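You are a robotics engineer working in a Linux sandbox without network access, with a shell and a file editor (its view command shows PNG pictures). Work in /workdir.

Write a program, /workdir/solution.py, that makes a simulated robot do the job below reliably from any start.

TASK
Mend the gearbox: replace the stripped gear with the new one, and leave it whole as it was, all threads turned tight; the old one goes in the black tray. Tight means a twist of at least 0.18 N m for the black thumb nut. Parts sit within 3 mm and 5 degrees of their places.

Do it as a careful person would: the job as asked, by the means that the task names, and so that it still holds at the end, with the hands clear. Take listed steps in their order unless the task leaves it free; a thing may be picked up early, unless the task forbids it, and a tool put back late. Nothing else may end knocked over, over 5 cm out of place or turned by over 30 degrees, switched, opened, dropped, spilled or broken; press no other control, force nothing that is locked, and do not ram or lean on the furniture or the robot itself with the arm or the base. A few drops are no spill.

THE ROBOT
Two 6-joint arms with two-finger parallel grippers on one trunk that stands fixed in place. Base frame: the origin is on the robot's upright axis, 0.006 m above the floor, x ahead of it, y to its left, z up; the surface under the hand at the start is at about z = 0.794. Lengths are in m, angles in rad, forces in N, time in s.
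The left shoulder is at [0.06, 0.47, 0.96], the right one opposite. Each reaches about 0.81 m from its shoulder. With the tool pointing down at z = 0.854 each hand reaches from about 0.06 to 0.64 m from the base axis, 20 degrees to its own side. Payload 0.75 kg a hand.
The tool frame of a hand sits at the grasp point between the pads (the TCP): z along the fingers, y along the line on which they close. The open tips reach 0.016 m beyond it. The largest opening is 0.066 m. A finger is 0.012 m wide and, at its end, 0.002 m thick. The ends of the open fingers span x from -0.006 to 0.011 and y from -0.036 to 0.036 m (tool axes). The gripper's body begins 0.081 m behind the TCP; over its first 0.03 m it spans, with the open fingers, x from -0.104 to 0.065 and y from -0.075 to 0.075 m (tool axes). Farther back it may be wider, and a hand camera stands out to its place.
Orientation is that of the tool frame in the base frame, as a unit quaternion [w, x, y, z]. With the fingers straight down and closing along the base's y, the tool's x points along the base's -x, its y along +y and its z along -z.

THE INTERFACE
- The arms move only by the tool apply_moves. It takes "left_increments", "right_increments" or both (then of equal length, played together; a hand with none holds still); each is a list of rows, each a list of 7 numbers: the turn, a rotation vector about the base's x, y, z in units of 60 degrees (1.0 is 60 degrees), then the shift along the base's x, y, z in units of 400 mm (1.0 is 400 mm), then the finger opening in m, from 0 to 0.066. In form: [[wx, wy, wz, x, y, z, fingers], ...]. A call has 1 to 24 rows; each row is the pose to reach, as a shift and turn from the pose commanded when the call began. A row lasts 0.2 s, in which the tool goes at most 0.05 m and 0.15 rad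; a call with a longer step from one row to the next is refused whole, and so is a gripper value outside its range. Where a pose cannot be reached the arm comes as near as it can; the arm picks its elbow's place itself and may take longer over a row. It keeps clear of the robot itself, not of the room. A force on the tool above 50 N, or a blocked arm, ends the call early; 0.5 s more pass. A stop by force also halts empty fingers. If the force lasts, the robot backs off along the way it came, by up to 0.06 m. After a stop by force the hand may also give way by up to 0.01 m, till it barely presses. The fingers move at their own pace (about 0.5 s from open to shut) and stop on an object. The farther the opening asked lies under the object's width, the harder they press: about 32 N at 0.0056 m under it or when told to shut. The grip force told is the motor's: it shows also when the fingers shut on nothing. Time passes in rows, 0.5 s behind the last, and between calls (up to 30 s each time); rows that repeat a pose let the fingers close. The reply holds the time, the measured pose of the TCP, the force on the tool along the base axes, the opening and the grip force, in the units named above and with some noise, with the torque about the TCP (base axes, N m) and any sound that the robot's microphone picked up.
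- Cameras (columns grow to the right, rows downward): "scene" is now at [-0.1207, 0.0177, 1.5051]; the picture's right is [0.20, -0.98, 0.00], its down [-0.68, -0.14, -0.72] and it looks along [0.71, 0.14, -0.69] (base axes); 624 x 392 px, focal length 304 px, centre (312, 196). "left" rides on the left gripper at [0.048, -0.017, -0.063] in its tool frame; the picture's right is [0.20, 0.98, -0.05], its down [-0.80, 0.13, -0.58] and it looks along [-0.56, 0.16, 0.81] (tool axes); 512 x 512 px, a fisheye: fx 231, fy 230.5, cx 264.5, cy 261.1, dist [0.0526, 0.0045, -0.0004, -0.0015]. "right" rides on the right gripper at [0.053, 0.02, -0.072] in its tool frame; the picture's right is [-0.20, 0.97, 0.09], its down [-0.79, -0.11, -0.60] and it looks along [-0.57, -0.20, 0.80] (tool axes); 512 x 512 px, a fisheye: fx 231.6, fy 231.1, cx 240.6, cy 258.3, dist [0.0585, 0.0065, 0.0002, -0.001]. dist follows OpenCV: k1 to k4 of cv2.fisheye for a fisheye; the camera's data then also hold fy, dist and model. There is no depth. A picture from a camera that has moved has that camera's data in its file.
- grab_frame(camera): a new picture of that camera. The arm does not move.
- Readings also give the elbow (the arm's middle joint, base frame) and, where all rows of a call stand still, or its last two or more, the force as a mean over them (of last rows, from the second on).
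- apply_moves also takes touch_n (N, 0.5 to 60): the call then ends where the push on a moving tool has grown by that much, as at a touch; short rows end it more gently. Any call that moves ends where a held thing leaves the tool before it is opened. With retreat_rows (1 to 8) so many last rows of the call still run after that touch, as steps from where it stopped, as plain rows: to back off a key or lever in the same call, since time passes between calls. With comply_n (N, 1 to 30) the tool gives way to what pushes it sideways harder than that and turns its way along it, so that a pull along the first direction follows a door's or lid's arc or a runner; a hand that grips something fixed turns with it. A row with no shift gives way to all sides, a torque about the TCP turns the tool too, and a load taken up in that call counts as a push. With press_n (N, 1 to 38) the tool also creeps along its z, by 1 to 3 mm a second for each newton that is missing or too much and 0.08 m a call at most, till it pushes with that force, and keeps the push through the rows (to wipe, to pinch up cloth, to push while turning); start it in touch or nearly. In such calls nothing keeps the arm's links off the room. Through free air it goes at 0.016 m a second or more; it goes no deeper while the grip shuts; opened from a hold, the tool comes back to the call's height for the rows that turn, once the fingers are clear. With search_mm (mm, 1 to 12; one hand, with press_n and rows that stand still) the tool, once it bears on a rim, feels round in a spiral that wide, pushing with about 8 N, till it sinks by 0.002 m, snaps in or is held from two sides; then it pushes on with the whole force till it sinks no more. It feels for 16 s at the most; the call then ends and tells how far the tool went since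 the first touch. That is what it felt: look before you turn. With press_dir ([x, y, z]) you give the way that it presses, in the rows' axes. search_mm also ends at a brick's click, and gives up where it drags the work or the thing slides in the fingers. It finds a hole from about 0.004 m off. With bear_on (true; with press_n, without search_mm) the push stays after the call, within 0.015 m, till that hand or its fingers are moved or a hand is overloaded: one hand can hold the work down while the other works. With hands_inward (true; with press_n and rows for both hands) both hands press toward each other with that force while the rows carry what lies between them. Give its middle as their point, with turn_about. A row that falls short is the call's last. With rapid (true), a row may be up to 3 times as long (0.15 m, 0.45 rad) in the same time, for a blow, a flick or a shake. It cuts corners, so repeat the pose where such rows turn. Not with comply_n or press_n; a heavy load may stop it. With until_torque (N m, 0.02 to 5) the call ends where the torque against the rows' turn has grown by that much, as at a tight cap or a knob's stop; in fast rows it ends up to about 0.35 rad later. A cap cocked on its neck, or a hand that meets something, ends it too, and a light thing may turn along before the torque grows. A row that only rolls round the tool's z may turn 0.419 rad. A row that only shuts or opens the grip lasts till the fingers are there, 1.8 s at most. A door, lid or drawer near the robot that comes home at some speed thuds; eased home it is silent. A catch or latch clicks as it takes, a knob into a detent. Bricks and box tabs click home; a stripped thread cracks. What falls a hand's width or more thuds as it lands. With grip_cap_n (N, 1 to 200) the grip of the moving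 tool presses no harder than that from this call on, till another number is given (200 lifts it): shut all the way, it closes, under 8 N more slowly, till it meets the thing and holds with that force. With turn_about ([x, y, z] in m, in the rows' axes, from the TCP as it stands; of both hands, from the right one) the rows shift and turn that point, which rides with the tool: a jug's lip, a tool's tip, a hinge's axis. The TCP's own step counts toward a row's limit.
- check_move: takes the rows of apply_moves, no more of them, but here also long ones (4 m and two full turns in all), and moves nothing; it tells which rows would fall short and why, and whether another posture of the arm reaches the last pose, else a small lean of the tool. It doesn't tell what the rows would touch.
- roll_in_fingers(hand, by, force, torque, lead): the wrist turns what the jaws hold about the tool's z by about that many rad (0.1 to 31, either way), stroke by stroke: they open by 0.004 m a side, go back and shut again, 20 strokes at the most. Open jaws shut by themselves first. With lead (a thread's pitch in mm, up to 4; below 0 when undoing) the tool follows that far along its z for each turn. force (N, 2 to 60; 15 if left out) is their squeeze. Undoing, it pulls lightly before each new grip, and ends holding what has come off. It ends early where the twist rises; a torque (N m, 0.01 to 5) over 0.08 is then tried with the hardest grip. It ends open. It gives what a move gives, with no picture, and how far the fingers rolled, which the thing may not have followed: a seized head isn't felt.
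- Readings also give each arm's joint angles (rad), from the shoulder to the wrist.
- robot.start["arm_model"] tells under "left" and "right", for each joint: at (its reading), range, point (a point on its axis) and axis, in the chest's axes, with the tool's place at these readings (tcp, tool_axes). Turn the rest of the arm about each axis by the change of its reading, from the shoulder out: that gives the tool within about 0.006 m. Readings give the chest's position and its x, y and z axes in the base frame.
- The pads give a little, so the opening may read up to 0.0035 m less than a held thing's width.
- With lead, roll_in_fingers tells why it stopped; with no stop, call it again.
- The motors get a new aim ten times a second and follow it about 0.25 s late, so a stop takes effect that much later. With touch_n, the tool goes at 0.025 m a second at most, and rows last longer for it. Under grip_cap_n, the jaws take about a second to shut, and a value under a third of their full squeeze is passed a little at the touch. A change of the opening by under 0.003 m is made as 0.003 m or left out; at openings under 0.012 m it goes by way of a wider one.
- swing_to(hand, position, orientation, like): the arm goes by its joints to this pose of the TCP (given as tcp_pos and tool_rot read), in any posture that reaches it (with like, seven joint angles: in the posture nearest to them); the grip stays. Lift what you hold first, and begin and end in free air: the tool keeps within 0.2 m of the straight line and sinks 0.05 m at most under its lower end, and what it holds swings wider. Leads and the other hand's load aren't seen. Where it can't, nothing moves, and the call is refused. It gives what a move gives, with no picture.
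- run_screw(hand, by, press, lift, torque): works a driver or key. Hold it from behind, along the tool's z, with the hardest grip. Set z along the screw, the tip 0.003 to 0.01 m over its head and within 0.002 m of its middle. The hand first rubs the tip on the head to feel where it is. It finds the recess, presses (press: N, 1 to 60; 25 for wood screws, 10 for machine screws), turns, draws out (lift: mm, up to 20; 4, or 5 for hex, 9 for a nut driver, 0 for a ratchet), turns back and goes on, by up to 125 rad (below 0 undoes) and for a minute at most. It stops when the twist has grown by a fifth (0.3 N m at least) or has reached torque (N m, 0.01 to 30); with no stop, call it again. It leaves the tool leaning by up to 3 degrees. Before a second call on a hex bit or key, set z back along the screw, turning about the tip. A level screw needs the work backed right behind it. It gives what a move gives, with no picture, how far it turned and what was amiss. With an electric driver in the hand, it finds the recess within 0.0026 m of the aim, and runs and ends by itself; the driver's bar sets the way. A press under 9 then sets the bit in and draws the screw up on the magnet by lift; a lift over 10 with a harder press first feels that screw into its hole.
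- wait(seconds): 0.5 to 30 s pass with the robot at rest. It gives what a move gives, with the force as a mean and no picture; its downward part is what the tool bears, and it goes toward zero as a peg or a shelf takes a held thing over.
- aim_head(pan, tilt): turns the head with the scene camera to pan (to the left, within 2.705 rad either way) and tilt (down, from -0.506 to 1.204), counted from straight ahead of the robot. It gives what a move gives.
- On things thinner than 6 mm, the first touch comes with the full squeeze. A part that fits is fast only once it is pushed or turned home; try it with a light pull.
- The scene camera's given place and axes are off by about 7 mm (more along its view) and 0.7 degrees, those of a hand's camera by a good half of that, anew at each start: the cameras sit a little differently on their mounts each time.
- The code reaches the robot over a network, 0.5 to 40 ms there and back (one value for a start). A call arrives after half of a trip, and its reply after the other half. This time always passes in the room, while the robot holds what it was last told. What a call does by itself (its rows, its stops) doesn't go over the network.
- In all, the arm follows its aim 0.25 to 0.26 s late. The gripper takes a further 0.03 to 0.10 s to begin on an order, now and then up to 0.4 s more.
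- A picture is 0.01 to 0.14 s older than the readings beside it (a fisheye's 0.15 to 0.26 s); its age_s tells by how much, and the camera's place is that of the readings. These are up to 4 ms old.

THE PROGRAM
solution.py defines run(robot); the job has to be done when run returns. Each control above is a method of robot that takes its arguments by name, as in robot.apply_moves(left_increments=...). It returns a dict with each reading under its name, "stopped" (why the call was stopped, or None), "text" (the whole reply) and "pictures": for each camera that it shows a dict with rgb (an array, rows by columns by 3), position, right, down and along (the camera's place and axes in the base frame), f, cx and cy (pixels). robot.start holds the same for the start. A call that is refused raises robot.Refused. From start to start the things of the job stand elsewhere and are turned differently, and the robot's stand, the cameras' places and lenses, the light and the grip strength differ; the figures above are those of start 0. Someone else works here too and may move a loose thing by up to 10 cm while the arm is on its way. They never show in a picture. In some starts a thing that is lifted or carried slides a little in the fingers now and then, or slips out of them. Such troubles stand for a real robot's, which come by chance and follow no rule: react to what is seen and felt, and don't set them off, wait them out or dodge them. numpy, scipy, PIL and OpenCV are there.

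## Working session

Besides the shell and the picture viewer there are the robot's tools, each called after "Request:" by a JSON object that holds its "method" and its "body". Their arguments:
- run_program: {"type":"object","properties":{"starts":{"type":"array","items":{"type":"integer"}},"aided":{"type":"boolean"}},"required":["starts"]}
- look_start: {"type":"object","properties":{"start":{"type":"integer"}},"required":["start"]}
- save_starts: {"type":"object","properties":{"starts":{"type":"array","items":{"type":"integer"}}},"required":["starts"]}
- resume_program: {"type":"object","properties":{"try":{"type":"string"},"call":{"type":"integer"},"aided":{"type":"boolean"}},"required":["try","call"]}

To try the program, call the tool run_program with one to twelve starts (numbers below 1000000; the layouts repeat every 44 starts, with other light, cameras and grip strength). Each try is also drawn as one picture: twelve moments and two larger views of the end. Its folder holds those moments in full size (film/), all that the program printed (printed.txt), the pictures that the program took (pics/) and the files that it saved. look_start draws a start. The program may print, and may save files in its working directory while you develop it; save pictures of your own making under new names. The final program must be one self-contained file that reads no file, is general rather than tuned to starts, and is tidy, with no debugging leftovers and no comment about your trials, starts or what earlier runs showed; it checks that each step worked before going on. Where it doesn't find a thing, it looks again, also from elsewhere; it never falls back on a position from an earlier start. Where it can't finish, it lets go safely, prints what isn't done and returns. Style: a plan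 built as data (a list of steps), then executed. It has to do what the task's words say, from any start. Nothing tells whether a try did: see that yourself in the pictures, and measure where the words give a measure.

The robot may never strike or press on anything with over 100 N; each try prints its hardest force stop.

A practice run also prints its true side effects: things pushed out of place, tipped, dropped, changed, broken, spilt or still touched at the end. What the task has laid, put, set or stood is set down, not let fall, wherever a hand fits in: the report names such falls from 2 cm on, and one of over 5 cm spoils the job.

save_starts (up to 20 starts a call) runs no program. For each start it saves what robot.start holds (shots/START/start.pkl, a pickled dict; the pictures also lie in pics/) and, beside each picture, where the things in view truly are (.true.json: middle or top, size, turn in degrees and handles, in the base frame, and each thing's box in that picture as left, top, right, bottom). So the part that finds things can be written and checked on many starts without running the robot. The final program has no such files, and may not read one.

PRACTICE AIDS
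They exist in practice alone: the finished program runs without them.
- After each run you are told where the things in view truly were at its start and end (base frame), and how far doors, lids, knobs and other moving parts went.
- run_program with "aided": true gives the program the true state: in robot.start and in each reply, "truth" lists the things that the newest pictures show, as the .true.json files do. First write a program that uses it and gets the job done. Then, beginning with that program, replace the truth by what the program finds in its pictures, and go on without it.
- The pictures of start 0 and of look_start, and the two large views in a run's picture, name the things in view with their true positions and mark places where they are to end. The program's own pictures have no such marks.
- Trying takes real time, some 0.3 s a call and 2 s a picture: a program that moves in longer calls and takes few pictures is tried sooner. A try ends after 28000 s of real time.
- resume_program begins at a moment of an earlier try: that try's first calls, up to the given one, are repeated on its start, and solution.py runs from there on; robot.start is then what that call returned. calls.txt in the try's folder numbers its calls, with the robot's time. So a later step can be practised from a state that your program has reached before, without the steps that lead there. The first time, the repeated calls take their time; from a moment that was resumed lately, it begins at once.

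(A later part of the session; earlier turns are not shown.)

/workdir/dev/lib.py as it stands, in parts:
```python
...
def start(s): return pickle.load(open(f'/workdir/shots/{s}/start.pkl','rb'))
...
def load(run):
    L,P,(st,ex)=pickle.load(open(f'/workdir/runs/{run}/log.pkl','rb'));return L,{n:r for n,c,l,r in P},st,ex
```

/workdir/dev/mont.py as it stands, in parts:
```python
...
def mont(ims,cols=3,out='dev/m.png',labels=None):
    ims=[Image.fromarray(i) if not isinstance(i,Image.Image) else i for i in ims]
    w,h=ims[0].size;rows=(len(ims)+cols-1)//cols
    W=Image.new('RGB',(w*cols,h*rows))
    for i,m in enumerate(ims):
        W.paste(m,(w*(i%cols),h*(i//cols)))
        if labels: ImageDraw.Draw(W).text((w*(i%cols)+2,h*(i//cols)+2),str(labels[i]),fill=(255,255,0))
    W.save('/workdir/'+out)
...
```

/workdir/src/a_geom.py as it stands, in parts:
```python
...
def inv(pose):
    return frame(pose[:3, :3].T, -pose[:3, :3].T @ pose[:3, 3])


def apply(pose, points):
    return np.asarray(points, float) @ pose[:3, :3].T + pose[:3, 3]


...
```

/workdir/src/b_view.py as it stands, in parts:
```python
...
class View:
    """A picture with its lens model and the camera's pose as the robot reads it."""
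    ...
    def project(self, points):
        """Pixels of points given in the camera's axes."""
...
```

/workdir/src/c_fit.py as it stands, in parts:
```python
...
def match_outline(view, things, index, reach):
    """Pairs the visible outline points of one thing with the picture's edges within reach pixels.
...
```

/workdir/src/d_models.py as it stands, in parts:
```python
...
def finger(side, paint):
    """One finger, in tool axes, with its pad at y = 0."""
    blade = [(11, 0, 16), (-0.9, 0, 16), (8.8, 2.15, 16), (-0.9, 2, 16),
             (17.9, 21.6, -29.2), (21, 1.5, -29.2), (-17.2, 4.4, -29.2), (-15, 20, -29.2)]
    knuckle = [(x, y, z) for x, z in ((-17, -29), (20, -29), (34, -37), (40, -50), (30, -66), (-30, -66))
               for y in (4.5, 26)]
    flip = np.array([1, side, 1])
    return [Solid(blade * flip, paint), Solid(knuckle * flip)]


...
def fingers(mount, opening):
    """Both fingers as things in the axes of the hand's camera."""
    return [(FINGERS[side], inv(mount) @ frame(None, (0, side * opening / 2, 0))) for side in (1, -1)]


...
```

```bash
cd /workdir && cat dev/note.py dev/lib.py dev/exp5.py dev/t1.py
```

```text
import pickle
np.set_printoptions(precision=1,suppress=True,linewidth=200)
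_LOG=[];_PICS=[]
def note(*a):
    with open('log.txt','a') as f: print(f'[{Spy.n}]',*a,file=f)
class Spy:
    n=0
    def __init__(s,r): s.r=r;s.start=r.start;s.Refused=r.Refused;s.last=r.start
    def __getattr__(s,k):
        def f(**a):
            r=getattr(s.r,k)(**a);Spy.n+=1
            if k=='grab_frame': _PICS.append((Spy.n,a['camera'],s.last,r))
            else:
                s.last=r;_LOG.append((Spy.n,k,a,r))
                ex=[l for l in r['text'].split('\n') if not l.startswith(('t:','left_','right_','chest','head ','left joints allow','right joints allow','stops so far','stopped in row'))]
                if ex or r['stopped']: note('REPLY',k,r['stopped'],ex)
            return r
        return f
def dump(extra=None): pickle.dump((_LOG,_PICS,extra),open('log.pkl','wb'))
import sys,glob,pickle,json
sys.path.insert(0,'/workdir/dev')
for _f in sorted(glob.glob('/workdir/src/[a-y]_*.py')): exec(compile(open(_f).read(),_f,'exec'))
from mont import mont,zoom
np.set_printoptions(precision=2,suppress=True,linewidth=200)
def toolpose(r,h):
    q=r[h+'_tool_rot'];return frame(Rotation.from_quat([*q[1:],q[0]]).as_matrix(),r[h+'_tcp_pos'])
def start(s): return pickle.load(open(f'/workdir/shots/{s}/start.pkl','rb'))
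def truth(s):
    T={}
    for c in ['scene','left','right']:
        for t in json.load(open(f'/workdir/shots/{s}/pics/000_{c}.true.json'))['things']:
            if 'centre' in t: T[t['name']]=t
    return T
def draw(fit,k=0,box=None,z=2,gamma=0.7,grid=0):
    view,things,_=fit.scene(fit.x)[k];pts=[];allp=[]
    for (s,pose),(P,E,N,W) in zip(things,fit.matches[k]):
        p=view.project(apply(pose,P));m=abs(((p-E)*N).sum(1));ok=(m<1.2)&(W>.2)
        pts+=[(p[ok],(0,255,0)),(p[~ok],(255,0,255))];allp.append(p)
    if box is None: box=(0,0,512,512)
    if isinstance(box,int):
        a=np.vstack(allp);c=np.clip(((a.min(0)+a.max(0))/2 if len(a) else np.array([256,256])).astype(int),box//2,512-box//2);box=(c[0]-box//2,c[1]-box//2,c[0]+box//2,c[1]+box//2)
    return zoom(view.rgb,box,z,gamma,grid,pts)
def note(*a):print(*a)
class Fake:
    def __init__(s,st):s.start=st
def load(run):
    L,P,(st,ex)=pickle.load(open(f'/workdir/runs/{run}/log.pkl','rb'));return L,{n:r for n,c,l,r in P},st,ex
def run(robot):
    robot=Spy(robot)
    try: main(robot)
    finally: dump((robot.start,EXTRA))
EXTRA={}
def main(robot):
    T={t['name']:t for t in robot.start['truth'] if 'centre' in t}
    A={s:Arm(robot,s,np.zeros(18)) for s in('left','right')}
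    def way(a):
        s=np.sign(a.shoulder[1]);return [pointing_down((.30,s*.2,1.15),-s*.8),pointing_down((.30,s*.47,1.15),0)]
    for a in A.values():
        a.go(shifted(a.pose,UP*(1.15-a.pose[2,3])),way(a)[1]);EXTRA[a.side]=[]
    robot.aim_head(pan=0,tilt=.95);r=robot.grab_frame(camera='scene');T.update({t['name']:t for t in r['truth'] if 'centre' in t});EXTRA['T']=T
    g=np.array(T['gearbox']['centre']);w=np.array(T['white spares tray']['centre'])
    for a in A.values():
        out=unit((g-a.shoulder)*[1,1,0]);az=np.arctan2(out[1],out[0]);side=np.cross(UP,out)
        c=a.shoulder*[1,1,0]+out*min(norm((g-a.shoulder)[:2]),.58)+UP*.8
        a.go(way(a)[0])
        for back,across,h,turn,lean in[(.03,0,.17,0,0),(.02,.05,.12,-2.1,0),(.06,0,.12,2.1,0),(0,-.05,.12,0,.35)]:
            p=pointing_down(c-out*back+side*across+UP*h,az+turn);a.go(moved(p,np.r_[0,0,0,-side*lean]));s=a.snap();EXTRA[a.side].append((Spy.n,s.angles,s.opening))
        for n in('white spares tray','black tray'):
            w=np.array(T[n]['centre'])
            if min(A.values(),key=lambda b:norm(b.shoulder-w)) is a:
                a.go(pointing_down(w*[1,1,0]+UP*.92,-np.sign(a.shoulder[1])*1.2));s=a.snap();EXTRA[n]=(a.side,Spy.n,s.angles,s.opening)
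        a.go(*way(a))
from lib import *
import time
np.set_printoptions(precision=1)
rng=np.random.default_rng(0)
for s in(12,33,8,42):
    L,P,st,ex=load(f'014_start{s}');w=World(Fake(st));T=ex['T'];g=T['gearbox']
    true=np.r_[g['centre'][:2],g['foot_top_z'][0],np.radians(g['yaw']),(g['size'][0]+T['red gearbox cover']['size'][0])/.332]
    w.state[:5]=true+rng.normal(size=5)*[.008,.008,0,.04,0];w.state[2]=.8;w.state[4]=1
    for a in sorted(w.arms,key=lambda a:norm(a.shoulder-w.state[:3])):
        shots=[Shot(View(P[n]['pictures'][a.side]),q,o) for n,q,o in ex[a.side]]
        a.calibrate(shots)
        for sh in shots:
            t=time.time();f=w.observe(a,sh,reaches=FAR);w.accept(f)
            print('  ',(w.state[:5]-true)*1000,a.offset*1000,a.bend*1000,a.play*1000,np.round(f.shares,2)*100,round(time.time()-t,2))
```

```bash
cd /workdir && cat dev/fingerfit.py dev/mont.py dev/exp3.py dev/exp4.py dev/dims.py
```

```text
import sys;sys.path.insert(0,'/workdir/dev')
from lib import *
from scipy.optimize import least_squares
from scipy.sparse import lil_matrix
log,pics,M=pickle.load(open('runs/005_start1/log.pkl','rb'))
obs=[];cams={}
for s in list(range(46))+[88]:
    d=start(s)
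    for h in['left','right']:
        v=View(d['pictures'][h]);cams[s,h]=(len(cams),inv(toolpose(d,h))@v.pose)
        v.g=v.rgb.mean(2);v.rgb=v.rgb[:,:,:1]*0
        obs.append(((s,h),v,0.066))
for h,r,c in pics[:10]:
    v=View(c['pictures'][h]);v.g=v.rgb.mean(2);obs.append(((1,h),v,r[h+'_opening']))
V0=np.array([[27,18,-30],[11,2,15],[11,0,15],[-1,0,15],[-14,0,-60]],float)*MM
def pts(V,g):
    P=[];T=[];S=[];K=[]
    for s in(1,-1):
        W=(V+[0,g/2,0])*[1,s,1]
        for k,(a,b,t) in enumerate(((0,1,np.linspace(0.1,.95,16)),(2,3,np.linspace(.2,.8,6)),(3,4,np.linspace(.05,.9,20)))):
            P.append(W[a]+t[:,None]*(W[b]-W[a]));T.append(np.tile(unit(W[b]-W[a]),(len(t),1)));S+= [s]*len(t);K+=[k]*len(t)
    return np.vstack(P),np.vstack(T),np.array(S),np.array(K)
n=len(cams);x=np.zeros(15+6*n)
def pose(x,k): i,m=cams[k];return inv(moved(m,x[15+6*i:21+6*i]))
for reach in[22,12,6,3,3]:
    data=[]
    for k,v,g in obs:
        P,T,S,K=pts(V0+x[:15].reshape(5,3),g);C=pose(x,k)
        p=v.project(apply(C,P));t=unit(v.project(apply(C,P+T*1e-4))-p);nr=np.c_[-t[:,1],t[:,0]]*S[:,None]
        st=np.arange(-reach-1,reach+1.01,.25)
        pr=v.sample(p[:,None]+st[None,:,None]*nr[:,None],v.g)
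        gr=pr[:,8:]-pr[:,:-8]
        sc=gr*(pr[:,:-8]<110) if reach>5 else gr
        j=sc.argmax(1);w=np.exp(-.5*((np.arange(gr.shape[1])-j[:,None])/4)**2)*np.maximum(gr,0)**3
        off=(w*st[4:-4]).sum(1)/(w.sum(1)+1e-9);ok=sc.max(1)>10
        eye=inv(C)[:3,3];ok&=~((S*eye[1]>g/2-0.006)&(K>0))
        data.append((p+off[:,None]*nr,nr,ok))
    def res(x):
        o=[]
        for (k,v,g),(q,nr,ok) in zip(obs,data):
            P=pts(V0+x[:15].reshape(5,3),g)[0]
            o.append(((v.project(apply(pose(x,k),P))-q)*nr).sum(1)*ok/0.5)
        o=np.concatenate(o);o=np.sign(o)*np.sqrt(np.log1p(o*o))
        return np.r_[o,x[:15]/0.01,(x[15:].reshape(-1,6)/[.002,.002,.002,.005,.005,.005]).ravel()]
    m=84;Sp=lil_matrix((len(obs)*m+len(x),len(x)))
    for j,(k,v,g) in enumerate(obs):
        Sp[j*m:j*m+m,:15]=1;i=cams[k][0];Sp[j*m:j*m+m,15+6*i:21+6*i]=1
    for j in range(len(x)):Sp[len(obs)*m+j,j]=1
    r=least_squares(res,x,jac_sparsity=Sp,x_scale=1e-3,max_nfev=15,tr_options=dict(atol=1e-10,btol=1e-10,maxiter=3000));x=r.x
    e=r.fun[:len(obs)*m].reshape(-1,m)*.5
    print(reach,np.median(abs(e[e!=0])),((V0+x[:15].reshape(5,3))*1000).round(2).tolist())
print(np.array([np.median(c[c!=0]) for c in e.T]))
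X=x[15:].reshape(-1,6)*1000;print(X.mean(0),X.std(0),abs(X).max(0),X[2],X[3])
pickle.dump({k:moved(m,x[15+6*i:21+6*i]) for k,(i,m) in cams.items()},open('dev/mounts.pkl','wb'))
import sys,glob
from PIL import Image,ImageDraw
def mont(ims,cols=3,out='dev/m.png',labels=None):
    ims=[Image.fromarray(i) if not isinstance(i,Image.Image) else i for i in ims]
    w,h=ims[0].size;rows=(len(ims)+cols-1)//cols
    W=Image.new('RGB',(w*cols,h*rows))
    for i,m in enumerate(ims):
        W.paste(m,(w*(i%cols),h*(i//cols)))
        if labels: ImageDraw.Draw(W).text((w*(i%cols)+2,h*(i//cols)+2),str(labels[i]),fill=(255,255,0))
    W.save('/workdir/'+out)
import numpy as np,cv2
def zoom(rgb,box,k=4,gamma=0.6,grid=20,pts=None):
    x0,y0,x1,y1=box
    im=(255*(rgb[y0:y1,x0:x1]/255)**gamma).astype('uint8')
    im=cv2.resize(im,None,fx=k,fy=k,interpolation=cv2.INTER_CUBIC)
    if grid:
        for x in range((x0//grid+1)*grid,x1,grid):
            X=int((x-x0+.5)*k);cv2.line(im,(X,0),(X,6),(255,255,0));cv2.putText(im,str(x),(X-10,18),0,0.35,(255,255,0))
            for y in range((y0//grid+1)*grid,y1,grid): cv2.circle(im,(X,int((y-y0+.5)*k)),1,(0,255,255),-1)
        for y in range((y0//grid+1)*grid,y1,grid):
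            Y=int((y-y0+.5)*k);cv2.line(im,(0,Y),(6,Y),(255,255,0));cv2.putText(im,str(y),(8,Y+4),0,0.35,(255,255,0))
    for P,c in pts or []:
        for p in P:
            if np.all(np.isfinite(p)): cv2.circle(im,(int((p[0]-x0+.5)*k*8-4),int((p[1]-y0+.5)*k*8-4)),7,c,-1,cv2.LINE_AA,3)
    return im
def cover(a=-34,b=14.5,c=-16,d=16,L=76,W=29,t=5):
    return [box(-L,a,-W,W,52-t,52,'red'),box(b,L,-W,W,52-t,52,'red'),box(a,b,-W,c,52-t,52,'red'),box(a,b,d,W,52-t,52,'red')]
NUT=[disc(0,0,12.5,4.7,14,'black'),disc(0,0,3.1,13.99,14,'black',False)];C=cover()
def run(robot):
    robot=Spy(robot)
    try: main(robot)
    finally: dump((robot.start,EXTRA))
EXTRA={}
def main(robot):
    T={t['name']:t for t in robot.start['truth'] if 'centre' in t}
    g=T['gearbox'];G=level((*g['centre'][:2],g['foot_top_z'][0]),np.radians(g['yaw']));k=(g['size'][0]+T['red gearbox cover']['size'][0])/.332
    A={s:Arm(robot,s) for s in('left','right')}
    for h,a in A.items():
        f=a.calibrate(View(robot.start['pictures'][h]));note(h,f.x*1000,f.support,f.share)
    a=A['left'];A['right'].go(pointing_down([0.22,-0.27,1.05],0))
    Gs=scaled(G,k);yaw=yaw_of(G);EXTRA.update(G=G,k=k,mount=a.mount,err={})
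    def at(x,y,z,w): return pointing_down(apply(Gs,np.array([x,y,z])*MM),yaw+w)
    nuts=[(-64,-19),(60,19)]
    def tr(): note([(t['name'][:9],t['centre'],t['yaw'],t['tilt']) for t in _PICS[-1][-1]['truth'] if t['name'] in('gearbox','black thumb nut','red gearbox cover')])
    def look():
        v=a.look();EXTRA['err'][Spy.n]=(a.read,a.error.copy(),a.opening);return v
    H={n:.0525 for n in nuts}
    def see(m=None):
        v=look();R=a.read
        def scene(x):
            B=inv(moved(R,x[:6])@a.mount)@Gs
            return [(v,[(C,B)]+[(NUT,B@level(np.array((n[0]*MM,n[1]*MM,H[n]))+(x[6:] if n==m else 0))) for n in nuts]+a.fingers(),1+(m is not None))]
        f=Fit(scene,[.01]*3+[.08]*3+[.003]*3,(25,16,10,6,3,2) if not a.error.any() else (16,10,6,3,2),np.r_[a.error,0,0,0]);a.error=f.x[:6]
        if m:H[m]+=f.x[8]
        note('see',f.x*1000,f.support,round(f.share,2),H.get(m));tr()
        if f.share<.5:raise Failure('lost')
    def st(w): note(w,a.opening,a.pose[:3,3]*1000,a.lag*1000,a.reply['left_moment'],a.reply['left_contact_force'])
    for n,park in zip(list(nuts),[(-110,75),(-75,85)]):
        a.go(at(*n,110,0.3));see()
        a.go(at(*n,90,0.3));see()
        a.jaws=.04
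        a.reach(shifted(at(*n,52,0.3),UP*.020));see(n)
        for i in range(11):
            a.roll(-2.9)
            if i==0:see(n)
            for _ in range(3):
                goal=a.upright(apply(Gs,[n[0]*MM,n[1]*MM,H[n]])+UP*.0175);a.go(goal)
                if norm(gap(goal,a.pose)[:3])<.0015:break
            st('back')
            a.grip(0,25 if i==0 else 10);st('held')
            a.push(-.1);a.roll(2.9);st('rolled')
            H[n]+=.001;see(n)
            if .057<H[n]<.060:a.push(-1);st('pulled');see(n)
            if H[n]>.060:break
            a.jaws=.036;a.push(0)
        else: return
        a.go(shifted(a.pose,UP*.03));nuts.remove(n);look();tr()
        a.go(at(*park,100,0),at(*park,30,0));look()
        a.go(shifted(at(*park,0,0),UP*.019));a.push(1);st('down');a.push(0);a.grip(.045);look();tr()
        a.go(at(*park,110,0));a.jaws=WIDE
    for w in(1.5,-1,0):
        a.go(at(-10,0,100,w));see()
    a.reach(at(-2,0,75,0));see();a.reach(shifted(at(-2,0,49,0),UP*.008));see()
    a.grip(0,20);st('held');see()
    a.go(shifted(a.pose,UP*.012),pace=.004);st('up');look();tr()
    a.go(shifted(a.pose,UP*.02),pace=.01);st('up');look();tr()
    a.go(at(0,90,100,0),at(30,90,30,0));look()
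    a.go(at(30,90,16,0));a.grip(WIDE);a.go(at(30,90,110,0));look();tr()
    for x,y,z,w,lean in[(0,0,90,0,0),(-20,0,75,0,0),(30,0,80,0,0),(70,0,85,0,0),(0,0,90,1.57,0),(40,0,80,1.57,0),(-40,0,80,1.57,0),(-30,-20,85,1.57,.5),(20,-20,85,1.57,.5),(0,0,90,3.14,0),(40,0,80,3.14,0),(-60,0,85,3.14,0),(0,0,90,1,0),(0,0,90,-1.57,0),(30,0,80,-1.57,0),(-40,0,80,-1.57,0),(0,30,85,-1.57,.4)]:
        a.go(at(x,y,z,w)@nudge([0,0,0,0,-lean,0]));look()
    tr()
def cover(a=-34,b=14.5,c=-16,d=16,L=76,W=29,t=5):
    return [box(-L,a,-W,W,52-t,52,'red'),box(b,L,-W,W,52-t,52,'red'),box(a,b,-W,c,52-t,52,'red'),box(a,b,d,W,52-t,52,'red')]
C=cover()
def run(robot):
    robot=Spy(robot)
    try: main(robot)
    finally: dump((robot.start,EXTRA))
EXTRA={}
def main(robot):
    now=robot.start
    L,P,(st0,ex)=pickle.load(open('/workdir/runs/012_start21/log.pkl','rb'));robot.start=st0
    a=Arm(robot,'left');a.mount=ex['mount'];k=ex['k']
    c=frame(DOWN,st0['left_tcp_pos'])
    for n,kk,args,rep in L:
        if n<=195 and 'left_increments' in args:
            row=np.array(args['left_increments'][-1]);c=moved(c,np.r_[row[3:6]*.4,row[:3]*np.pi/3])
    a.take(now);a.aim=a.solve(c,a.angles)-a.sag
    G=level((.382,.082,.791),np.radians(-98))
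    Gs=scaled(G,k);yaw=yaw_of(G);EXTRA.update(G=G,k=k,mount=a.mount,err={})
    def at(x,y,z,w): return pointing_down(apply(Gs,np.array([x,y,z])*MM),yaw+w)
    def tr(): note([(t['name'][:9],t['centre'],t['yaw'],t['tilt']) for t in _PICS[-1][-1]['truth'] if t['name'] in('gearbox','red gearbox cover')])
    def look():
        v=a.look();EXTRA['err'][Spy.n]=(a.read,a.error.copy(),a.opening,a.angles);return v
    def see():
        v=look();R=a.read
        def scene(x):
            B=inv(moved(R,x[:6])@a.mount)@Gs
            return [(v,[(C,B)]+a.fingers(),1)]
        f=Fit(scene,[.01]*3+[.08]*3,(25,16,10,6,3,2),a.error);a.error=f.x
        note('see',f.x*1000,f.support,round(f.share,2));tr()
        if f.share<.5:raise Failure('lost')
    def st(w): note(w,a.opening,a.pose[:3,3]*1000,a.lag*1000,a.sag*1000)
    for w in(1.5,-1,0):
        a.go(at(-10,0,100,w));see()
    a.reach(at(-2,0,75,0));see();a.reach(shifted(at(-2,0,49,0),UP*.008));see()
    a.grip(0,20);st('held');see()
    a.go(shifted(a.pose,UP*.012),pace=.004);st('up');look();tr()
    a.go(shifted(a.pose,UP*.02),pace=.01);st('up');look();tr()
    a.go(at(0,0,115,0));look()
    a.go(at(35,100,115,0),at(60,100,115,0),at(60,100,30,0));look()
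    a.go(at(60,100,16,0));a.push(1);st('down');a.grip(WIDE);look();a.go(at(60,100,110,0));look();tr()
    for x,y,z,w,lean in[(0,0,90,0,0),(-20,0,80,0,0),(30,0,85,0,0),(70,0,85,0,0),(0,0,90,1.57,0),(40,0,85,1.57,0),(-40,0,85,1.57,0),(-30,-20,85,1.57,.5),(20,-20,85,1.57,.5),(0,0,90,3.14,0),(40,0,85,3.14,0),(-60,0,85,3.14,0),(0,0,90,1,0),(0,0,90,-1.57,0),(30,0,85,-1.57,0),(-40,0,85,-1.57,0),(0,30,85,-1.57,.4),(0,-90,85,-1.57,0),(0,-90,40,-1.57,0),(0,-90,85,1.57,0),(-150,0,85,0,0),(-120,-100,130,0,0),(90,-60,85,0,0)]:
        a.go(at(x,y,z,w)@nudge([0,0,0,0,-lean,0]));look()
    tr()
from lib import *
def refine(obs,prims,D,free,reaches=(6,4,3,2),rounds=2,pose_spread=(.002,.02)):
    """obs: (view, Bpose(model->cam, scaled), extra things); prims(D)-> list of ('box'|'disc',args,paint,hides)"""
    obs=[list(o) for o in obs];D=dict(D)
    def ext(p):
        a=p[1]
        return (np.array(a[0::2],float),np.array(a[1::2],float)) if p[0]=='box' else (np.array([a[0]-a[2],a[1]-a[2],a[3]]),np.array([a[0]+a[2],a[1]+a[2],a[4]]))
    for rd in range(rounds):
        P0=prims(D);S=[[box(*p[1],p[2])] if p[0]=='box' else [disc(*p[1],*p[2:])] for p in P0];E0=[ext(p) for p in P0]
        def affs(x):
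            d=dict(D)
            for n,v in zip(free,x):d[n]+=v
            out=[]
            for p,(l0,h0) in zip(prims(d),E0):
                l,h=ext(p);s=(h-l)/(h0-l0);out.append(frame(np.diag(s),(l-s*l0)*MM))
            return out
        def pose(o,x):
            c=apply(o[1],[0,0,.04]);return frame(None,c)@nudge(x)@frame(None,-c)@o[1]
        nf=len(free)
        def scene(x):
            A=affs(x[:nf])
            out=[]
            for i,o in enumerate(obs):
                B=pose(o,x[nf+6*i:nf+6*i+6]);out.append((o[0],[(s,B@a) for s,a in zip(S,A)]+o[2],len(S)))
            return out
        f=Fit(scene,[3]*nf+([pose_spread[0]]*3+[pose_spread[1]]*3)*len(obs),reaches if rd==0 else (3,2))
        D0=D;D=dict(D)
        for n,v in zip(free,f.x):D[n]+=v
        sc=(lambda s:(lambda x:s))([(v,list(t),c) for v,t,c in (lambda: (globals().update(), None))() and _sc(scene,f.x,D,D0,free)])
        for i,o in enumerate(obs):o[1]=pose(o,f.x[nf+6*i:nf+6*i+6])
        f.scene=sc
    print(' '.join(f'{n}={D[n]:.2f}({e:.2f})' for n,e in zip(free,np.sqrt(np.diag(f.covariance)))),round(f.share,2))
    return D,f,obs
def _sc(scene,x,D,D0,free):
    x=x.copy();x[:len(free)]=0
    return scene(x)
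```

```bash
cd /workdir && ls runs/014_start12 runs/014_start12/pics && python3 -c "
import sys;sys.path.insert(0,'dev')
from lib import *
L,P,st,ex=load('014_start12')
for k,v in ex['T'].items(): print(k,{a:b for a,b in v.items() if a!='name'})
"
```

```text
runs/014_start12:
calls.txt
film
film.png
log.pkl
log.txt
pics
printed.txt
solution.py

runs/014_start12/pics:
000_left.json
000_left.png
000_right.json
000_right.png
000_scene.json
000_scene.png
005_scene.json
005_scene.png
010_left.json
010_left.png
014_left.json
014_left.png
019_left.json
019_left.png
023_left.json
023_left.png
026_left.json
026_left.png
033_right.json
033_right.png
037_right.json
037_right.png
042_right.json
042_right.png
046_right.json
046_right.png
049_right.json
049_right.png
gearbox {'centre': [0.473, 0.083, 0.822], 'size': [0.193, 0.09, 0.064], 'yaw': -49.0, 'tilt': 0, 'foot_top_z': [0.79, 0.854]}
blue gear {'centre': [0.451, 0.118, 0.815], 'size': [0.041, 0.041, 0.019], 'yaw': -49.0, 'tilt': 0, 'foot_top_z': [0.805, 0.825]}
new gear {'centre': [0.498, -0.103, 0.804], 'size': [0.041, 0.041, 0.019], 'yaw': 156.0, 'tilt': 0, 'foot_top_z': [0.794, 0.813]}
green gear {'centre': [0.49, 0.072, 0.83], 'size': [0.041, 0.041, 0.019], 'yaw': -49.0, 'tilt': 0, 'foot_top_z': [0.82, 0.84]}
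orange pusher rod {'centre': [0.504, 0.031, 0.834], 'size': [0.099, 0.011, 0.012], 'yaw': -49.0, 'tilt': 0, 'foot_top_z': [0.828, 0.84]}
red gearbox cover {'centre': [0.473, 0.083, 0.843], 'size': [0.163, 0.062, 0.005], 'yaw': -49.0, 'tilt': 0, 'foot_top_z': [0.841, 0.846]}
black thumb nut {'centre': [0.53, 0.047, 0.854], 'size': [0.027, 0.027, 0.015], 'yaw': -169.0, 'tilt': 0, 'foot_top_z': [0.847, 0.862]}
stripped gear {'centre': [0.471, 0.095, 0.823], 'size': [0.041, 0.041, 0.019], 'yaw': -49.0, 'tilt': 0, 'foot_top_z': [0.813, 0.832]}
black tray {'centre': [0.402, 0.301, 0.802], 'size': [0.098, 0.098, 0.023], 'yaw': -89.0, 'tilt': 0, 'foot_top_z': [0.79, 0.813]}
white spares tray {'centre': [0.514, -0.097, 0.795], 'size': [0.095, 0.095, 0.009], 'yaw': -90.0, 'tilt': 0, 'foot_top_z': [0.79, 0.8]}
gearbox leaflet {'centre': [0.409, 0.595, 0.923], 'size': [0.42, 0.193, 0.265], 'yaw': -86.0, 'tilt': 0, 'foot_top_z': [0.79, 1.056]}
```

```bash
cd /workdir && python3 -c "
import sys;sys.path.insert(0,'dev')
from lib import *
from PIL import Image
ims=[Image.open(f'runs/014_start12/pics/{n}.png').convert('RGB') for n in ('010_left','014_left','026_left','033_right','046_right','049_right')]
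mont(ims)
a=Image.open('runs/014_start12/pics/005_scene.png').convert('RGB').resize((1248,784),Image.BICUBIC);a.save('dev/s.png')
"
```

```text
(no output)
```

View /workdir/dev/m.png

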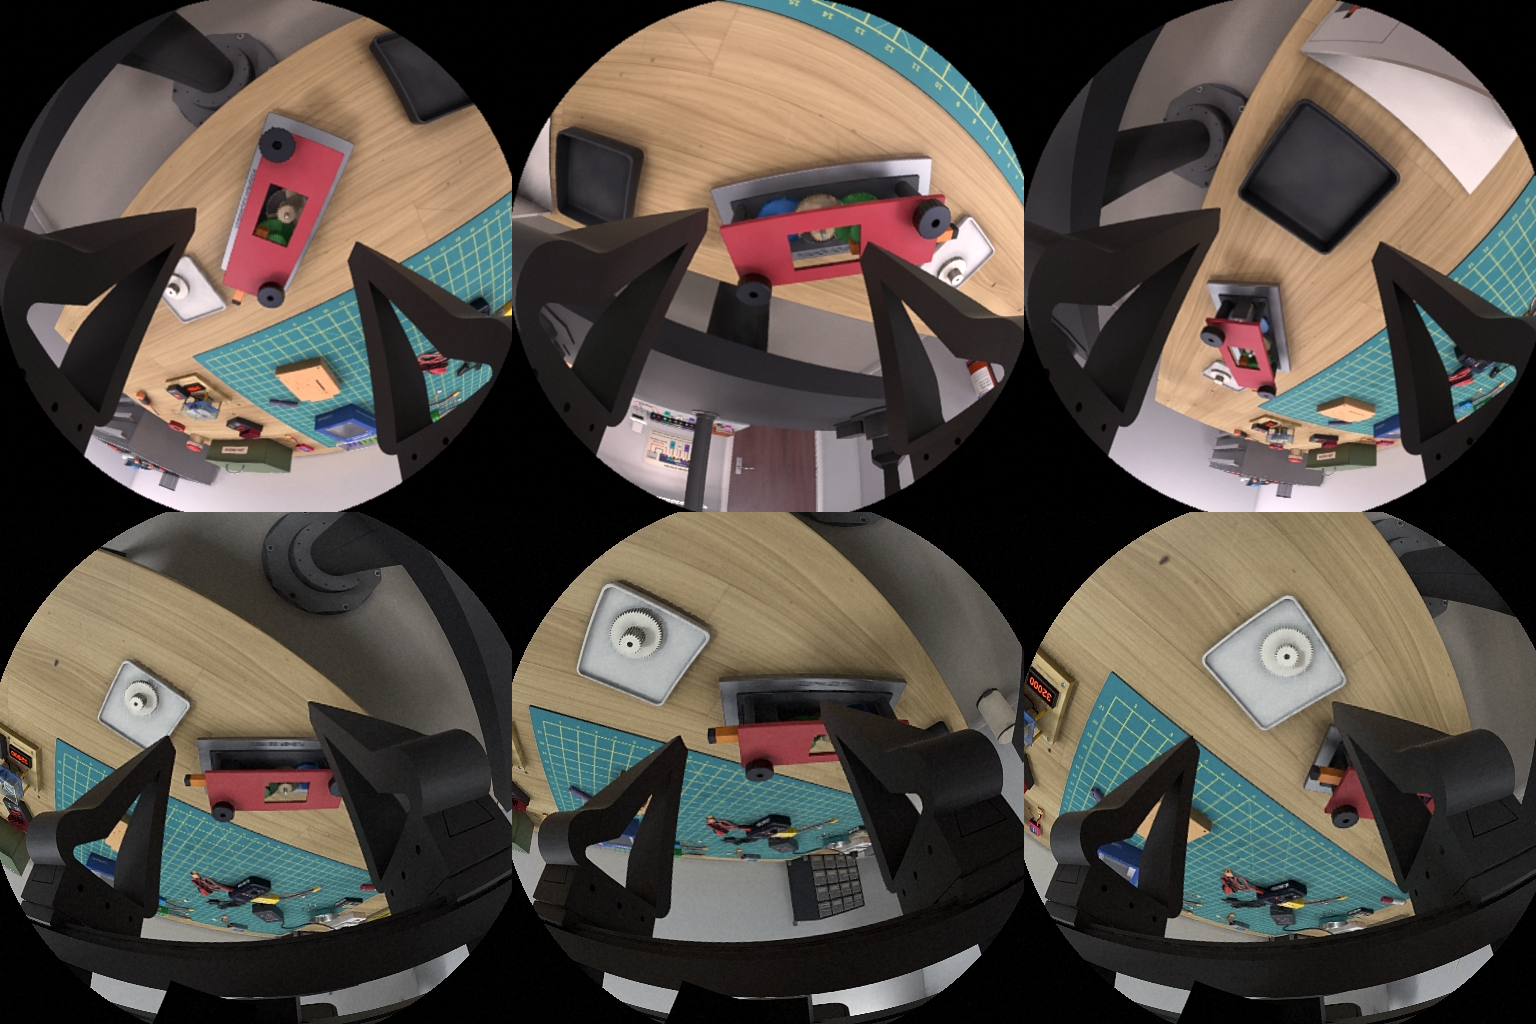

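View /workdir/dev/s.png

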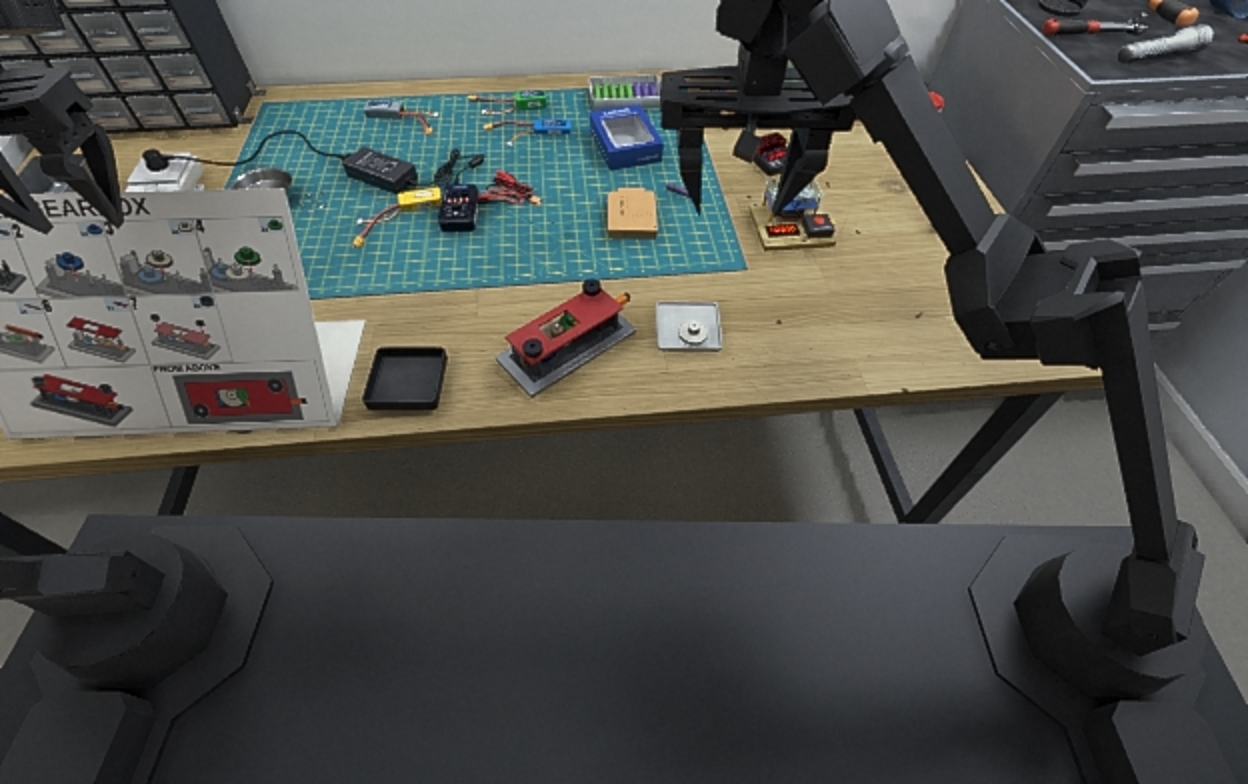

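```bash
cd /workdir && cat > dev/tmp.py <<'E'
from lib import *
M=pickle.load(open('/workdir/dev/mounts.pkl','rb'))
rows=[]
for (s,h),m in M.items():
    v=View(start(s)['pictures'][h]);th=fingers(m,.066)
    for i in range(2):
        P,E,N,W=match_outline(v,th,i,4)
        r=((E-v.project(apply(th[i][1],P)))*N).sum(1)
        eye=inv(th[i][1])[:3,3]*[1,(1,-1)[i],1]
        for p,rr,w in zip(P,r,W):
            if w>.5: rows.append((*(p*1000*[1,(1,-1)[i],1]),rr,*(eye*1000)))
R=np.array(rows)
print(R[:,4:].min(0),R[:,4:].max(0))
for name,sel in(('front',R[:,0]>8),('back',R[:,0]<0)):
  for near in(0,1):
    print(name,'near' if near else 'far')
    for z in range(-30,18,4):
        k=sel&(R[:,2]>=z)&(R[:,2]<z+4)&((R[:,5]>-33)==near)
        if k.sum()>3:print('  ',z,k.sum(),R[k,:3].mean(0),np.percentile(R[k,3],[10,50,90]))
k=(R[:,2]>15.9);print(k.sum(),np.percentile(R[k,3],[10,50,90]))
E
cd dev && python3 tmp.py
```

```text
[ 42.79 -55.22 -82.52] [ 64.45 -10.78 -57.27]
front far
   -26 12 [ 16.9   18.48 -22.68] [-0.93 -0.68 -0.38]
   -22 206 [ 16.46  17.1  -19.79] [-1.16 -0.91 -0.66]
   -18 247 [ 15.9   15.35 -16.12] [-1.49 -1.2  -0.94]
   -14 266 [ 15.28  13.4  -12.04] [-1.87 -1.54 -1.23]
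   -10 230 [14.68 11.52 -8.11] [-2.2  -1.83 -1.45]
   -6 267 [14.08  9.63 -4.15] [-2.5  -2.06 -1.67]
   -2 246 [13.45  7.67 -0.05] [-2.82 -2.38 -1.97]
   2 248 [12.85  5.78  3.91] [-3.12 -2.63 -2.18]
   6 261 [12.22  3.83  7.99] [-3.39 -2.88 -2.46]
   10 270 [11.57  1.79 12.25] [-3.75 -3.12 -2.65]
   14 196 [ 9.91  0.2  15.58] [-3.97 -1.22  0.29]
front near
   -22 18 [ 16.31  16.62 -18.77] [-1.26 -1.   -0.82]
   -18 156 [ 15.84  15.16 -15.73] [-1.54 -1.19 -0.6 ]
   -14 289 [ 15.29  13.41 -12.07] [-1.87 -1.4  -0.86]
   -10 286 [14.68 11.51 -8.08] [-2.17 -1.63 -1.08]
   -6 294 [14.07  9.6  -4.09] [-2.38 -1.87 -1.34]
   -2 293 [13.45  7.66 -0.04] [-2.61 -2.02 -0.59]
   2 283 [12.84  5.75  3.97] [-2.83 -2.22 -1.47]
   6 281 [12.24  3.87  7.9 ] [-2.96 -2.38 -1.36]
   10 272 [11.65  2.03 11.76] [-3.16 -2.53 -1.7 ]
   14 226 [10.25  0.38 15.22] [-3.57 -1.75  0.84]
back far
   -30 184 [-16.65   4.25 -27.68] [-0.2  -0.05  0.27]
   -26 255 [-15.33   3.9  -24.03] [-0.18 -0.03  0.3 ]
   -22 232 [-13.89   3.51 -20.01] [-0.13  0.03  0.45]
   -18 244 [-12.48   3.13 -16.12] [-0.09  0.07  0.5 ]
   -14 248 [-11.03   2.73 -12.08] [-0.09  0.09  0.48]
   -10 238 [-9.6   2.35 -8.13] [-0.09  0.07  0.32]
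   -6 254 [-8.17  1.96 -4.16] [-0.07  0.09  0.29]
   -2 248 [-6.7   1.57 -0.09] [-0.06  0.11  0.27]
   2 247 [-5.24  1.17  3.97] [-0.06  0.1   0.28]
   6 240 [-3.8   0.78  7.96] [-0.03  0.11  0.27]
   10 271 [-2.27  0.37 12.2 ] [-0.05  0.12  0.28]
   14 181 [-0.66  0.04 15.59] [-0.12  0.04  0.21]
back near
   -30 199 [-16.66   4.25 -27.7 ] [-0.06  0.1   0.51]
   -26 285 [-15.38   3.91 -24.15] [-0.07  0.11  0.31]
   -22 279 [-13.92   3.52 -20.11] [-0.06  0.09  0.26]
   -18 280 [-12.5    3.13 -16.17] [-0.04  0.11  0.3 ]
   -14 289 [-11.04   2.74 -12.13] [-0.02  0.12  0.31]
   -10 272 [-9.6   2.35 -8.14] [-0.01  0.15  0.34]
   -6 285 [-8.17  1.96 -4.17] [-0.    0.16  0.34]
   -2 282 [-6.7   1.57 -0.1 ] [0.04 0.16 0.33]
   2 273 [-5.26  1.18  3.9 ] [0.05 0.18 0.35]
   6 272 [-3.83  0.79  7.88] [0.01 0.19 0.46]
   10 270 [-2.39  0.4  11.87] [0.06 0.19 0.59]
   14 234 [-0.9   0.07 15.28] [-0.01  0.17  0.39]
1227 [-0.08  0.1   0.34]
```

```bash
cd /workdir && sed -i 's/blade = \[(11, 0, 16)/blade = [(8.8, 0, 16)/' src/d_models.py && cd dev && python3 tmp.py | head -26 && python3 t1.py
```

```text
[ 42.79 -55.22 -82.52] [ 64.45 -10.78 -57.27]
front far
   -26 9 [ 16.58  18.77 -22.62] [-1.17 -0.18  0.11]
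   -22 190 [ 15.98  17.51 -19.69] [-0.21 -0.08  0.06]
   -18 246 [ 15.26  15.96 -16.09] [-0.2  -0.1   0.04]
   -14 263 [ 14.44  14.2  -12.01] [-0.22 -0.11  0.02]
   -10 226 [13.65 12.52 -8.1 ] [-0.27 -0.14 -0.01]
   -6 264 [12.86 10.83 -4.16] [-0.27 -0.13 -0.01]
   -2 246 [12.03  9.06 -0.07] [-0.29 -0.16 -0.03]
   2 250 [11.23  7.34  3.93] [-0.3  -0.17 -0.03]
   6 258 [10.41  5.59  8.  ] [-0.33 -0.2  -0.06]
   10 273 [ 9.55  3.76 12.26] [-0.4  -0.22 -0.1 ]
   14 195 [ 8.86  1.75 15.6 ] [-0.35 -0.09  0.22]
front near
   -22 13 [ 15.82  17.15 -18.85] [-0.3  -0.17 -0.1 ]
   -18 132 [ 15.17  15.76 -15.63] [-0.22 -0.12  0.06]
   -14 270 [ 14.43  14.19 -11.97] [-0.25 -0.12  0.28]
   -10 281 [13.64 12.5  -8.05] [-0.26 -0.12  0.4 ]
   -6 284 [12.85 10.8  -4.11] [-0.29 -0.12  0.08]
   -2 282 [12.04  9.07 -0.09] [-0.29 -0.14  0.11]
   2 274 [11.24  7.37  3.88] [-0.26 -0.12  0.2 ]
   6 273 [10.44  5.66  7.85] [-0.33 -0.15  0.09]
   10 268 [ 9.66  3.99 11.72] [-0.34 -0.13  0.38]
   14 373 [ 8.77  1.57 15.47] [-0.29  0.02  0.74]
back far
   -30 184 [-16.65   4.25 -27.67] [-0.2  -0.05  0.27]
calibrate left [-2.4  0.8  0.3  0.4  4.  -2.8] 0.9726277372262774
   [  1.    2.8  11.   24.  -68.9] [-54.7   9.8  -9.3 117.9  17.5  -7.2] [-0.  -0.   0.   6.1  1.4  0.3] [ 0.  -0.  -0.  -0.4  0.6 -0. ] [98. 94. 74.] 0.27
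   [ 1.8  1.2 -1.4 28.5 -5.2] [-61.2   4.8  -8.5 131.2  29.9 -10. ] [ 0.1 -0.1 -0.   1.  -3.9  0.4] [ 0.   0.   0.2 -0.5  0.4 -1.9] [ 66.  85. 100.] 0.28
   [ 1.4  1.7 -1.9 15.5 -7.8] [-60.9   2.6  -1.2 130.   24.4 -22.2] [ 0.2  0.2 -0.   2.4 -3.5  0.9] [-0.1 -0.   0.1 -0.3 -1.2  0.8] [78. 86. 77.] 0.3
   [ 2.8  0.8 -4.2 16.5 -9.2] [-59.6  11.2  -9.1 127.6  23.4 -19.7] [ 0.1  0.   0.  -0.3 -3.1  0.8] [-0.  -0.1  0.3  2.2 -0.5  0.4] [97. 88. 93.] 0.3
calibrate right [  1.2   1.5 -10.1  -0.9   3.6  -1.5] 0.8958333333333334
   [ 2.2  2.2 -1.4 15.7 -9.9] [ -3.2   4.2  10.2 -10.1 -13.9 -39.4] [ 0.  -0.   0.1  0.5 -3.5 -1.6] [ 0.  -0.  -0.   0.3 -0.3  0.2] [96. 94. 95.] 0.28
   [ 0.5 -0.2 -3.  10.8 -5.8] [ -0.5  -0.7  13.9 -14.1  -0.7 -35.5] [-0.2 -0.2  0.  -4.5 -7.8 -1.4] [-0.  -0.   0.3 -0.6 -0.1  2.3] [68. 96. 42.] 0.29
   [-1.  -0.3 -2.7  2.4 -9.2] [  2.4   7.3  -2.3 -13.   12.1 -20.6] [ 0.1 -0.1  0.  -4.9 -7.5 -0.8] [ 0.2 -0.1  0.1 -0.1 -1.7 -6.6] [35. 94.  0.] 0.28
   [-1.3 -0.2 -1.2  3.4 -9.1] [  5.9   7.5  -5.9 -17.4  15.4 -16. ] [ 0.2  0.1  0.1 -3.4 -9.5 -0.7] [-0.   0.1 -0.2 -0.5 -1.2 -0.9] [ 93.  90. 100.] 0.27
calibrate left [ 1.9  0.6 -1.5  3.2 -1.1 -3.1] 0.9096153846153846
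   [ -8.7   3.   -2.3 117.6  -5.4] [-159.8   43.3  -33.7  281.6   66.8  -57. ] [-0.   0.   0.  16.6  3.6  2.3] [ 0.   0.  -0.  -1.5  1.2 -0.2] [44. 87. 83.] 0.27
   [  3.2  -5.4 -11.1 -36.8   0.2] [ -50.5   42.   -35.4  124.    -2.7 -104.4] [-1.6  1.9 -0.2 45.5 37.8  2.7] [-0.5 -0.7 -1.2  2.5 -4.8 -6.2] [65. 89. 91.] 0.29
   [ -4.6   5.5 -21.3 -68.8 -47.8] [ -56.7   37.3   39.6  124.7  -49.9 -154.9] [-2.3  2.4 -0.2 23.4 37.4  3.3] [-0.3  0.2  0.2  1.6  9.5 -4.6] [77. 69. 17.] 0.28
   [  5.8   4.  -16.6 -47.  -69.1] [ -49.5   50.3   10.4  106.5  -55.7 -120.3] [-2.5  1.6  0.2 17.9 18.5  1.8] [  0.1  -0.2   0.8  -3.  -12.1   2.9] [90. 82. 88.] 0.28
calibrate right [ 0.1 -2.1  8.6  3.5  7.3 -4.4] 0.930921052631579
   [  0.6  -4.9 -10.8 -61.  -64.1] [  6.4  58.7 -16.4  24.3 -42.   67.9] [-0.1  0.1  0.3 -0.8 -1.8  2.7] [-0.   0.1 -0.1  0.2 -0.  -0.3] [95. 99. 94.] 0.27
   [  0.5  -5.  -10.9 -61.5 -64.1] [  5.8  58.7 -16.1  26.7 -41.3  68. ] [-0.2  0.1  0.3  1.5 -3.   2.7] [-0.  -0.  -0.  -0.1  0.1 -0. ] [17.  0.  0.] 0.25
   [  3.3  -3.2 -11.9 -51.8 -59.3] [  0.7  57.9 -15.3  28.8 -47.5  50.4] [-0.5 -0.3  0.3  6.   1.6  2. ] [-0.1  0.1  0.   1.7  0.9  3.9] [98.  0.  0.] 0.25
   [  5.5  -2.  -13.2 -44.2 -56.9] [ -2.9  61.  -17.6  25.4 -50.6  39.8] [-0.5 -0.2  0.3  6.9  1.5  1.7] [-0.  -0.   0.1 -1.  -3.   0.8] [99. 96. 88.] 0.28
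calibrate right [-0.2 -1.5 -1.9 -2.2  4.  -4.1] 0.8788461538461538
   [ 10.4   9.5  -6.4 -72.9  24.3] [-24.9  -7.4   7.3  55.8  -6.3 -26.6] [ 0.   0.  -0.  -3.8 -0.8 -1.1] [-0.  -0.   0.   0.3  0.3  0.1] [92. 90. 90.] 0.28
   [  0.4  -0.6 -19.8  28.9  71.9] [ -82.9  -12.7    6.7  158.8   52.4 -199.3] [ 0.9  0.1 -0.  69.4  3.5 -8.7] [0.1 0.2 0.9 1.2 4.5 5.9] [58. 73. 55.] 0.28
   [  -2.8  -24.1   -2.3 -186.8  -21.6] [-69.1 -53.   86.1 117.7   8.9  25.9] [ 0.1 -0.6  0.1 19.9  3.4 -2.9] [ -0.2  -0.2  -0.6 -12.8   5.1   5. ] [84. 94. 95.] 0.29
   [-11.4 -12.5  -3.7 -97.  -40.3] [-41.7 -35.   81.3 108.5  -3.4 -36.7] [ 0.1 -1.8  0.1 22.6 -3.9 -5.2] [ 0.3 -0.2 -0.7 -3.  -9.5  5.7] [94. 94. 95.] 0.3
calibrate left [ 2.9  2.7 -0.1 -1.8  0.3 -0.9] 0.9359504132231405
   [-29.4   7.   -6.6 -36.4 -35. ] [ -43.7   60.4 -110.8  144.2  140.6  -19. ] [-0.2 -0.1 -0.2  6.2 29.5  0.8] [ 0.  -0.1  0.1  2.6  2.1 -0.5] [13. 65. 86.] 0.27
   [-21.   -4.1  -3.7 -70.3 -52.7] [ 12.6  29.7 -30.5  52.7  32.  -38.9] [-0.5  2.3 -0.2 17.6 23.3  1.1] [ -0.6  -0.4  -1.3  -1.4  -1.9 -14.4] [79. 88. 95.] 0.27
   [-23.2  -1.6  -6.3 -66.3 -57. ] [ 11.9  17.2   3.8  57.8  17.7 -44.7] [-0.9  2.7 -0.4 13.2 30.4  1.2] [-0.1  0.1  0.3 -0.9  6.3 -9.8] [59. 81. 25.] 0.27
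   [-17.9  -4.2  -6.8 -81.9 -59.1] [  9.6  33.5 -27.7  45.7  22.1 -64.9] [-1.2  3.1  0.3  8.7 18.5  1.1] [  0.2  -0.5   0.8  -9.3 -10.4  -5.6] [86. 90. 75.] 0.27
calibrate left [ 2.3  0.8  2.2  0.4 -0.3 -2.6] 0.9425925925925925
   [-16.7  -3.2  -8.  107.5   1.2] [-91.6  23.5 -29.6 196.3  52.2 -32.7] [-0.   0.  -0.  10.3  4.3  1.3] [ 0.  -0.   0.  -0.5  1.1 -0.1] [13. 17.  0.] 0.27
   [ -1.9  -0.2   1.6 -60.7 -43.8] [ -15.7   23.1  -21.3   47.9    4.6 -113.9] [-0.9  0.8 -0.1 22.4 11.5  4.3] [-0.3 -0.2 -0.6  0.7 -1.8 -3.1] [85. 90. 96.] 0.29
   [ -5.9   4.5 -11.1 -50.9 -59.6] [ -24.2   27.5   27.8   62.4  -34.1 -119.4] [-2.3  1.  -0.1 10.9 21.2  4. ] [-0.1  0.3  0.3  0.7  8.1 -0.6] [70. 82. 17.] 0.29
   [  0.4   2.2  -9.4 -47.9 -64. ] [ -22.8   32.9   13.2   52.6  -39.7 -111.6] [-1.9  0.8  0.1  6.4 10.4  3.6] [ 0.1  0.1  0.9 -1.3 -7.5  1.5] [97. 83. 73.] 0.28
calibrate right [-2.5  1.5  2.8  2.4  5.2 -1.5] 0.8624031007751938
   [  0.9  -0.2  -4.9 -45.8 -60.6] [ -9.7  28.9   6.5  58.3 -46.1  33. ] [-0.1  0.1  0.2 -3.7 -6.1  1.3] [-0.   0.  -0.1  0.8 -0.  -0.2] [ 91.  98. 100.] 0.27
   [  1.2  -2.3  -8.2 -45.2 -50.8] [-10.3  13.9  29.7  50.6 -48.6  40.4] [ -0.7   0.7   0.2 -12.6  -1.6   1.6] [ 0.2 -0.2  0.2  0.2 -0.8 -5.1] [64. 89. 25.] 0.27
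   [  9.4   1.3 -10.8 -17.9 -36.5] [-26.2  45.7 -36.9  59.  -12.2  -0.4] [-1.1  0.2  0.2 -2.4 -4.1 -0.7] [-0.2  0.3  0.2  7.4  2.5  4.3] [82. 96.  0.] 0.29
   [  9.1  -0.3 -11.4 -18.5 -34.1] [-24.8  37.3 -21.2  56.  -17.9   1.9] [-0.8  0.2  0.1 -1.4 -3.  -0.6] [-0.2 -0.  -0.  -1.6  0.8  2.7] [ 81.  96. 100.] 0.3
```

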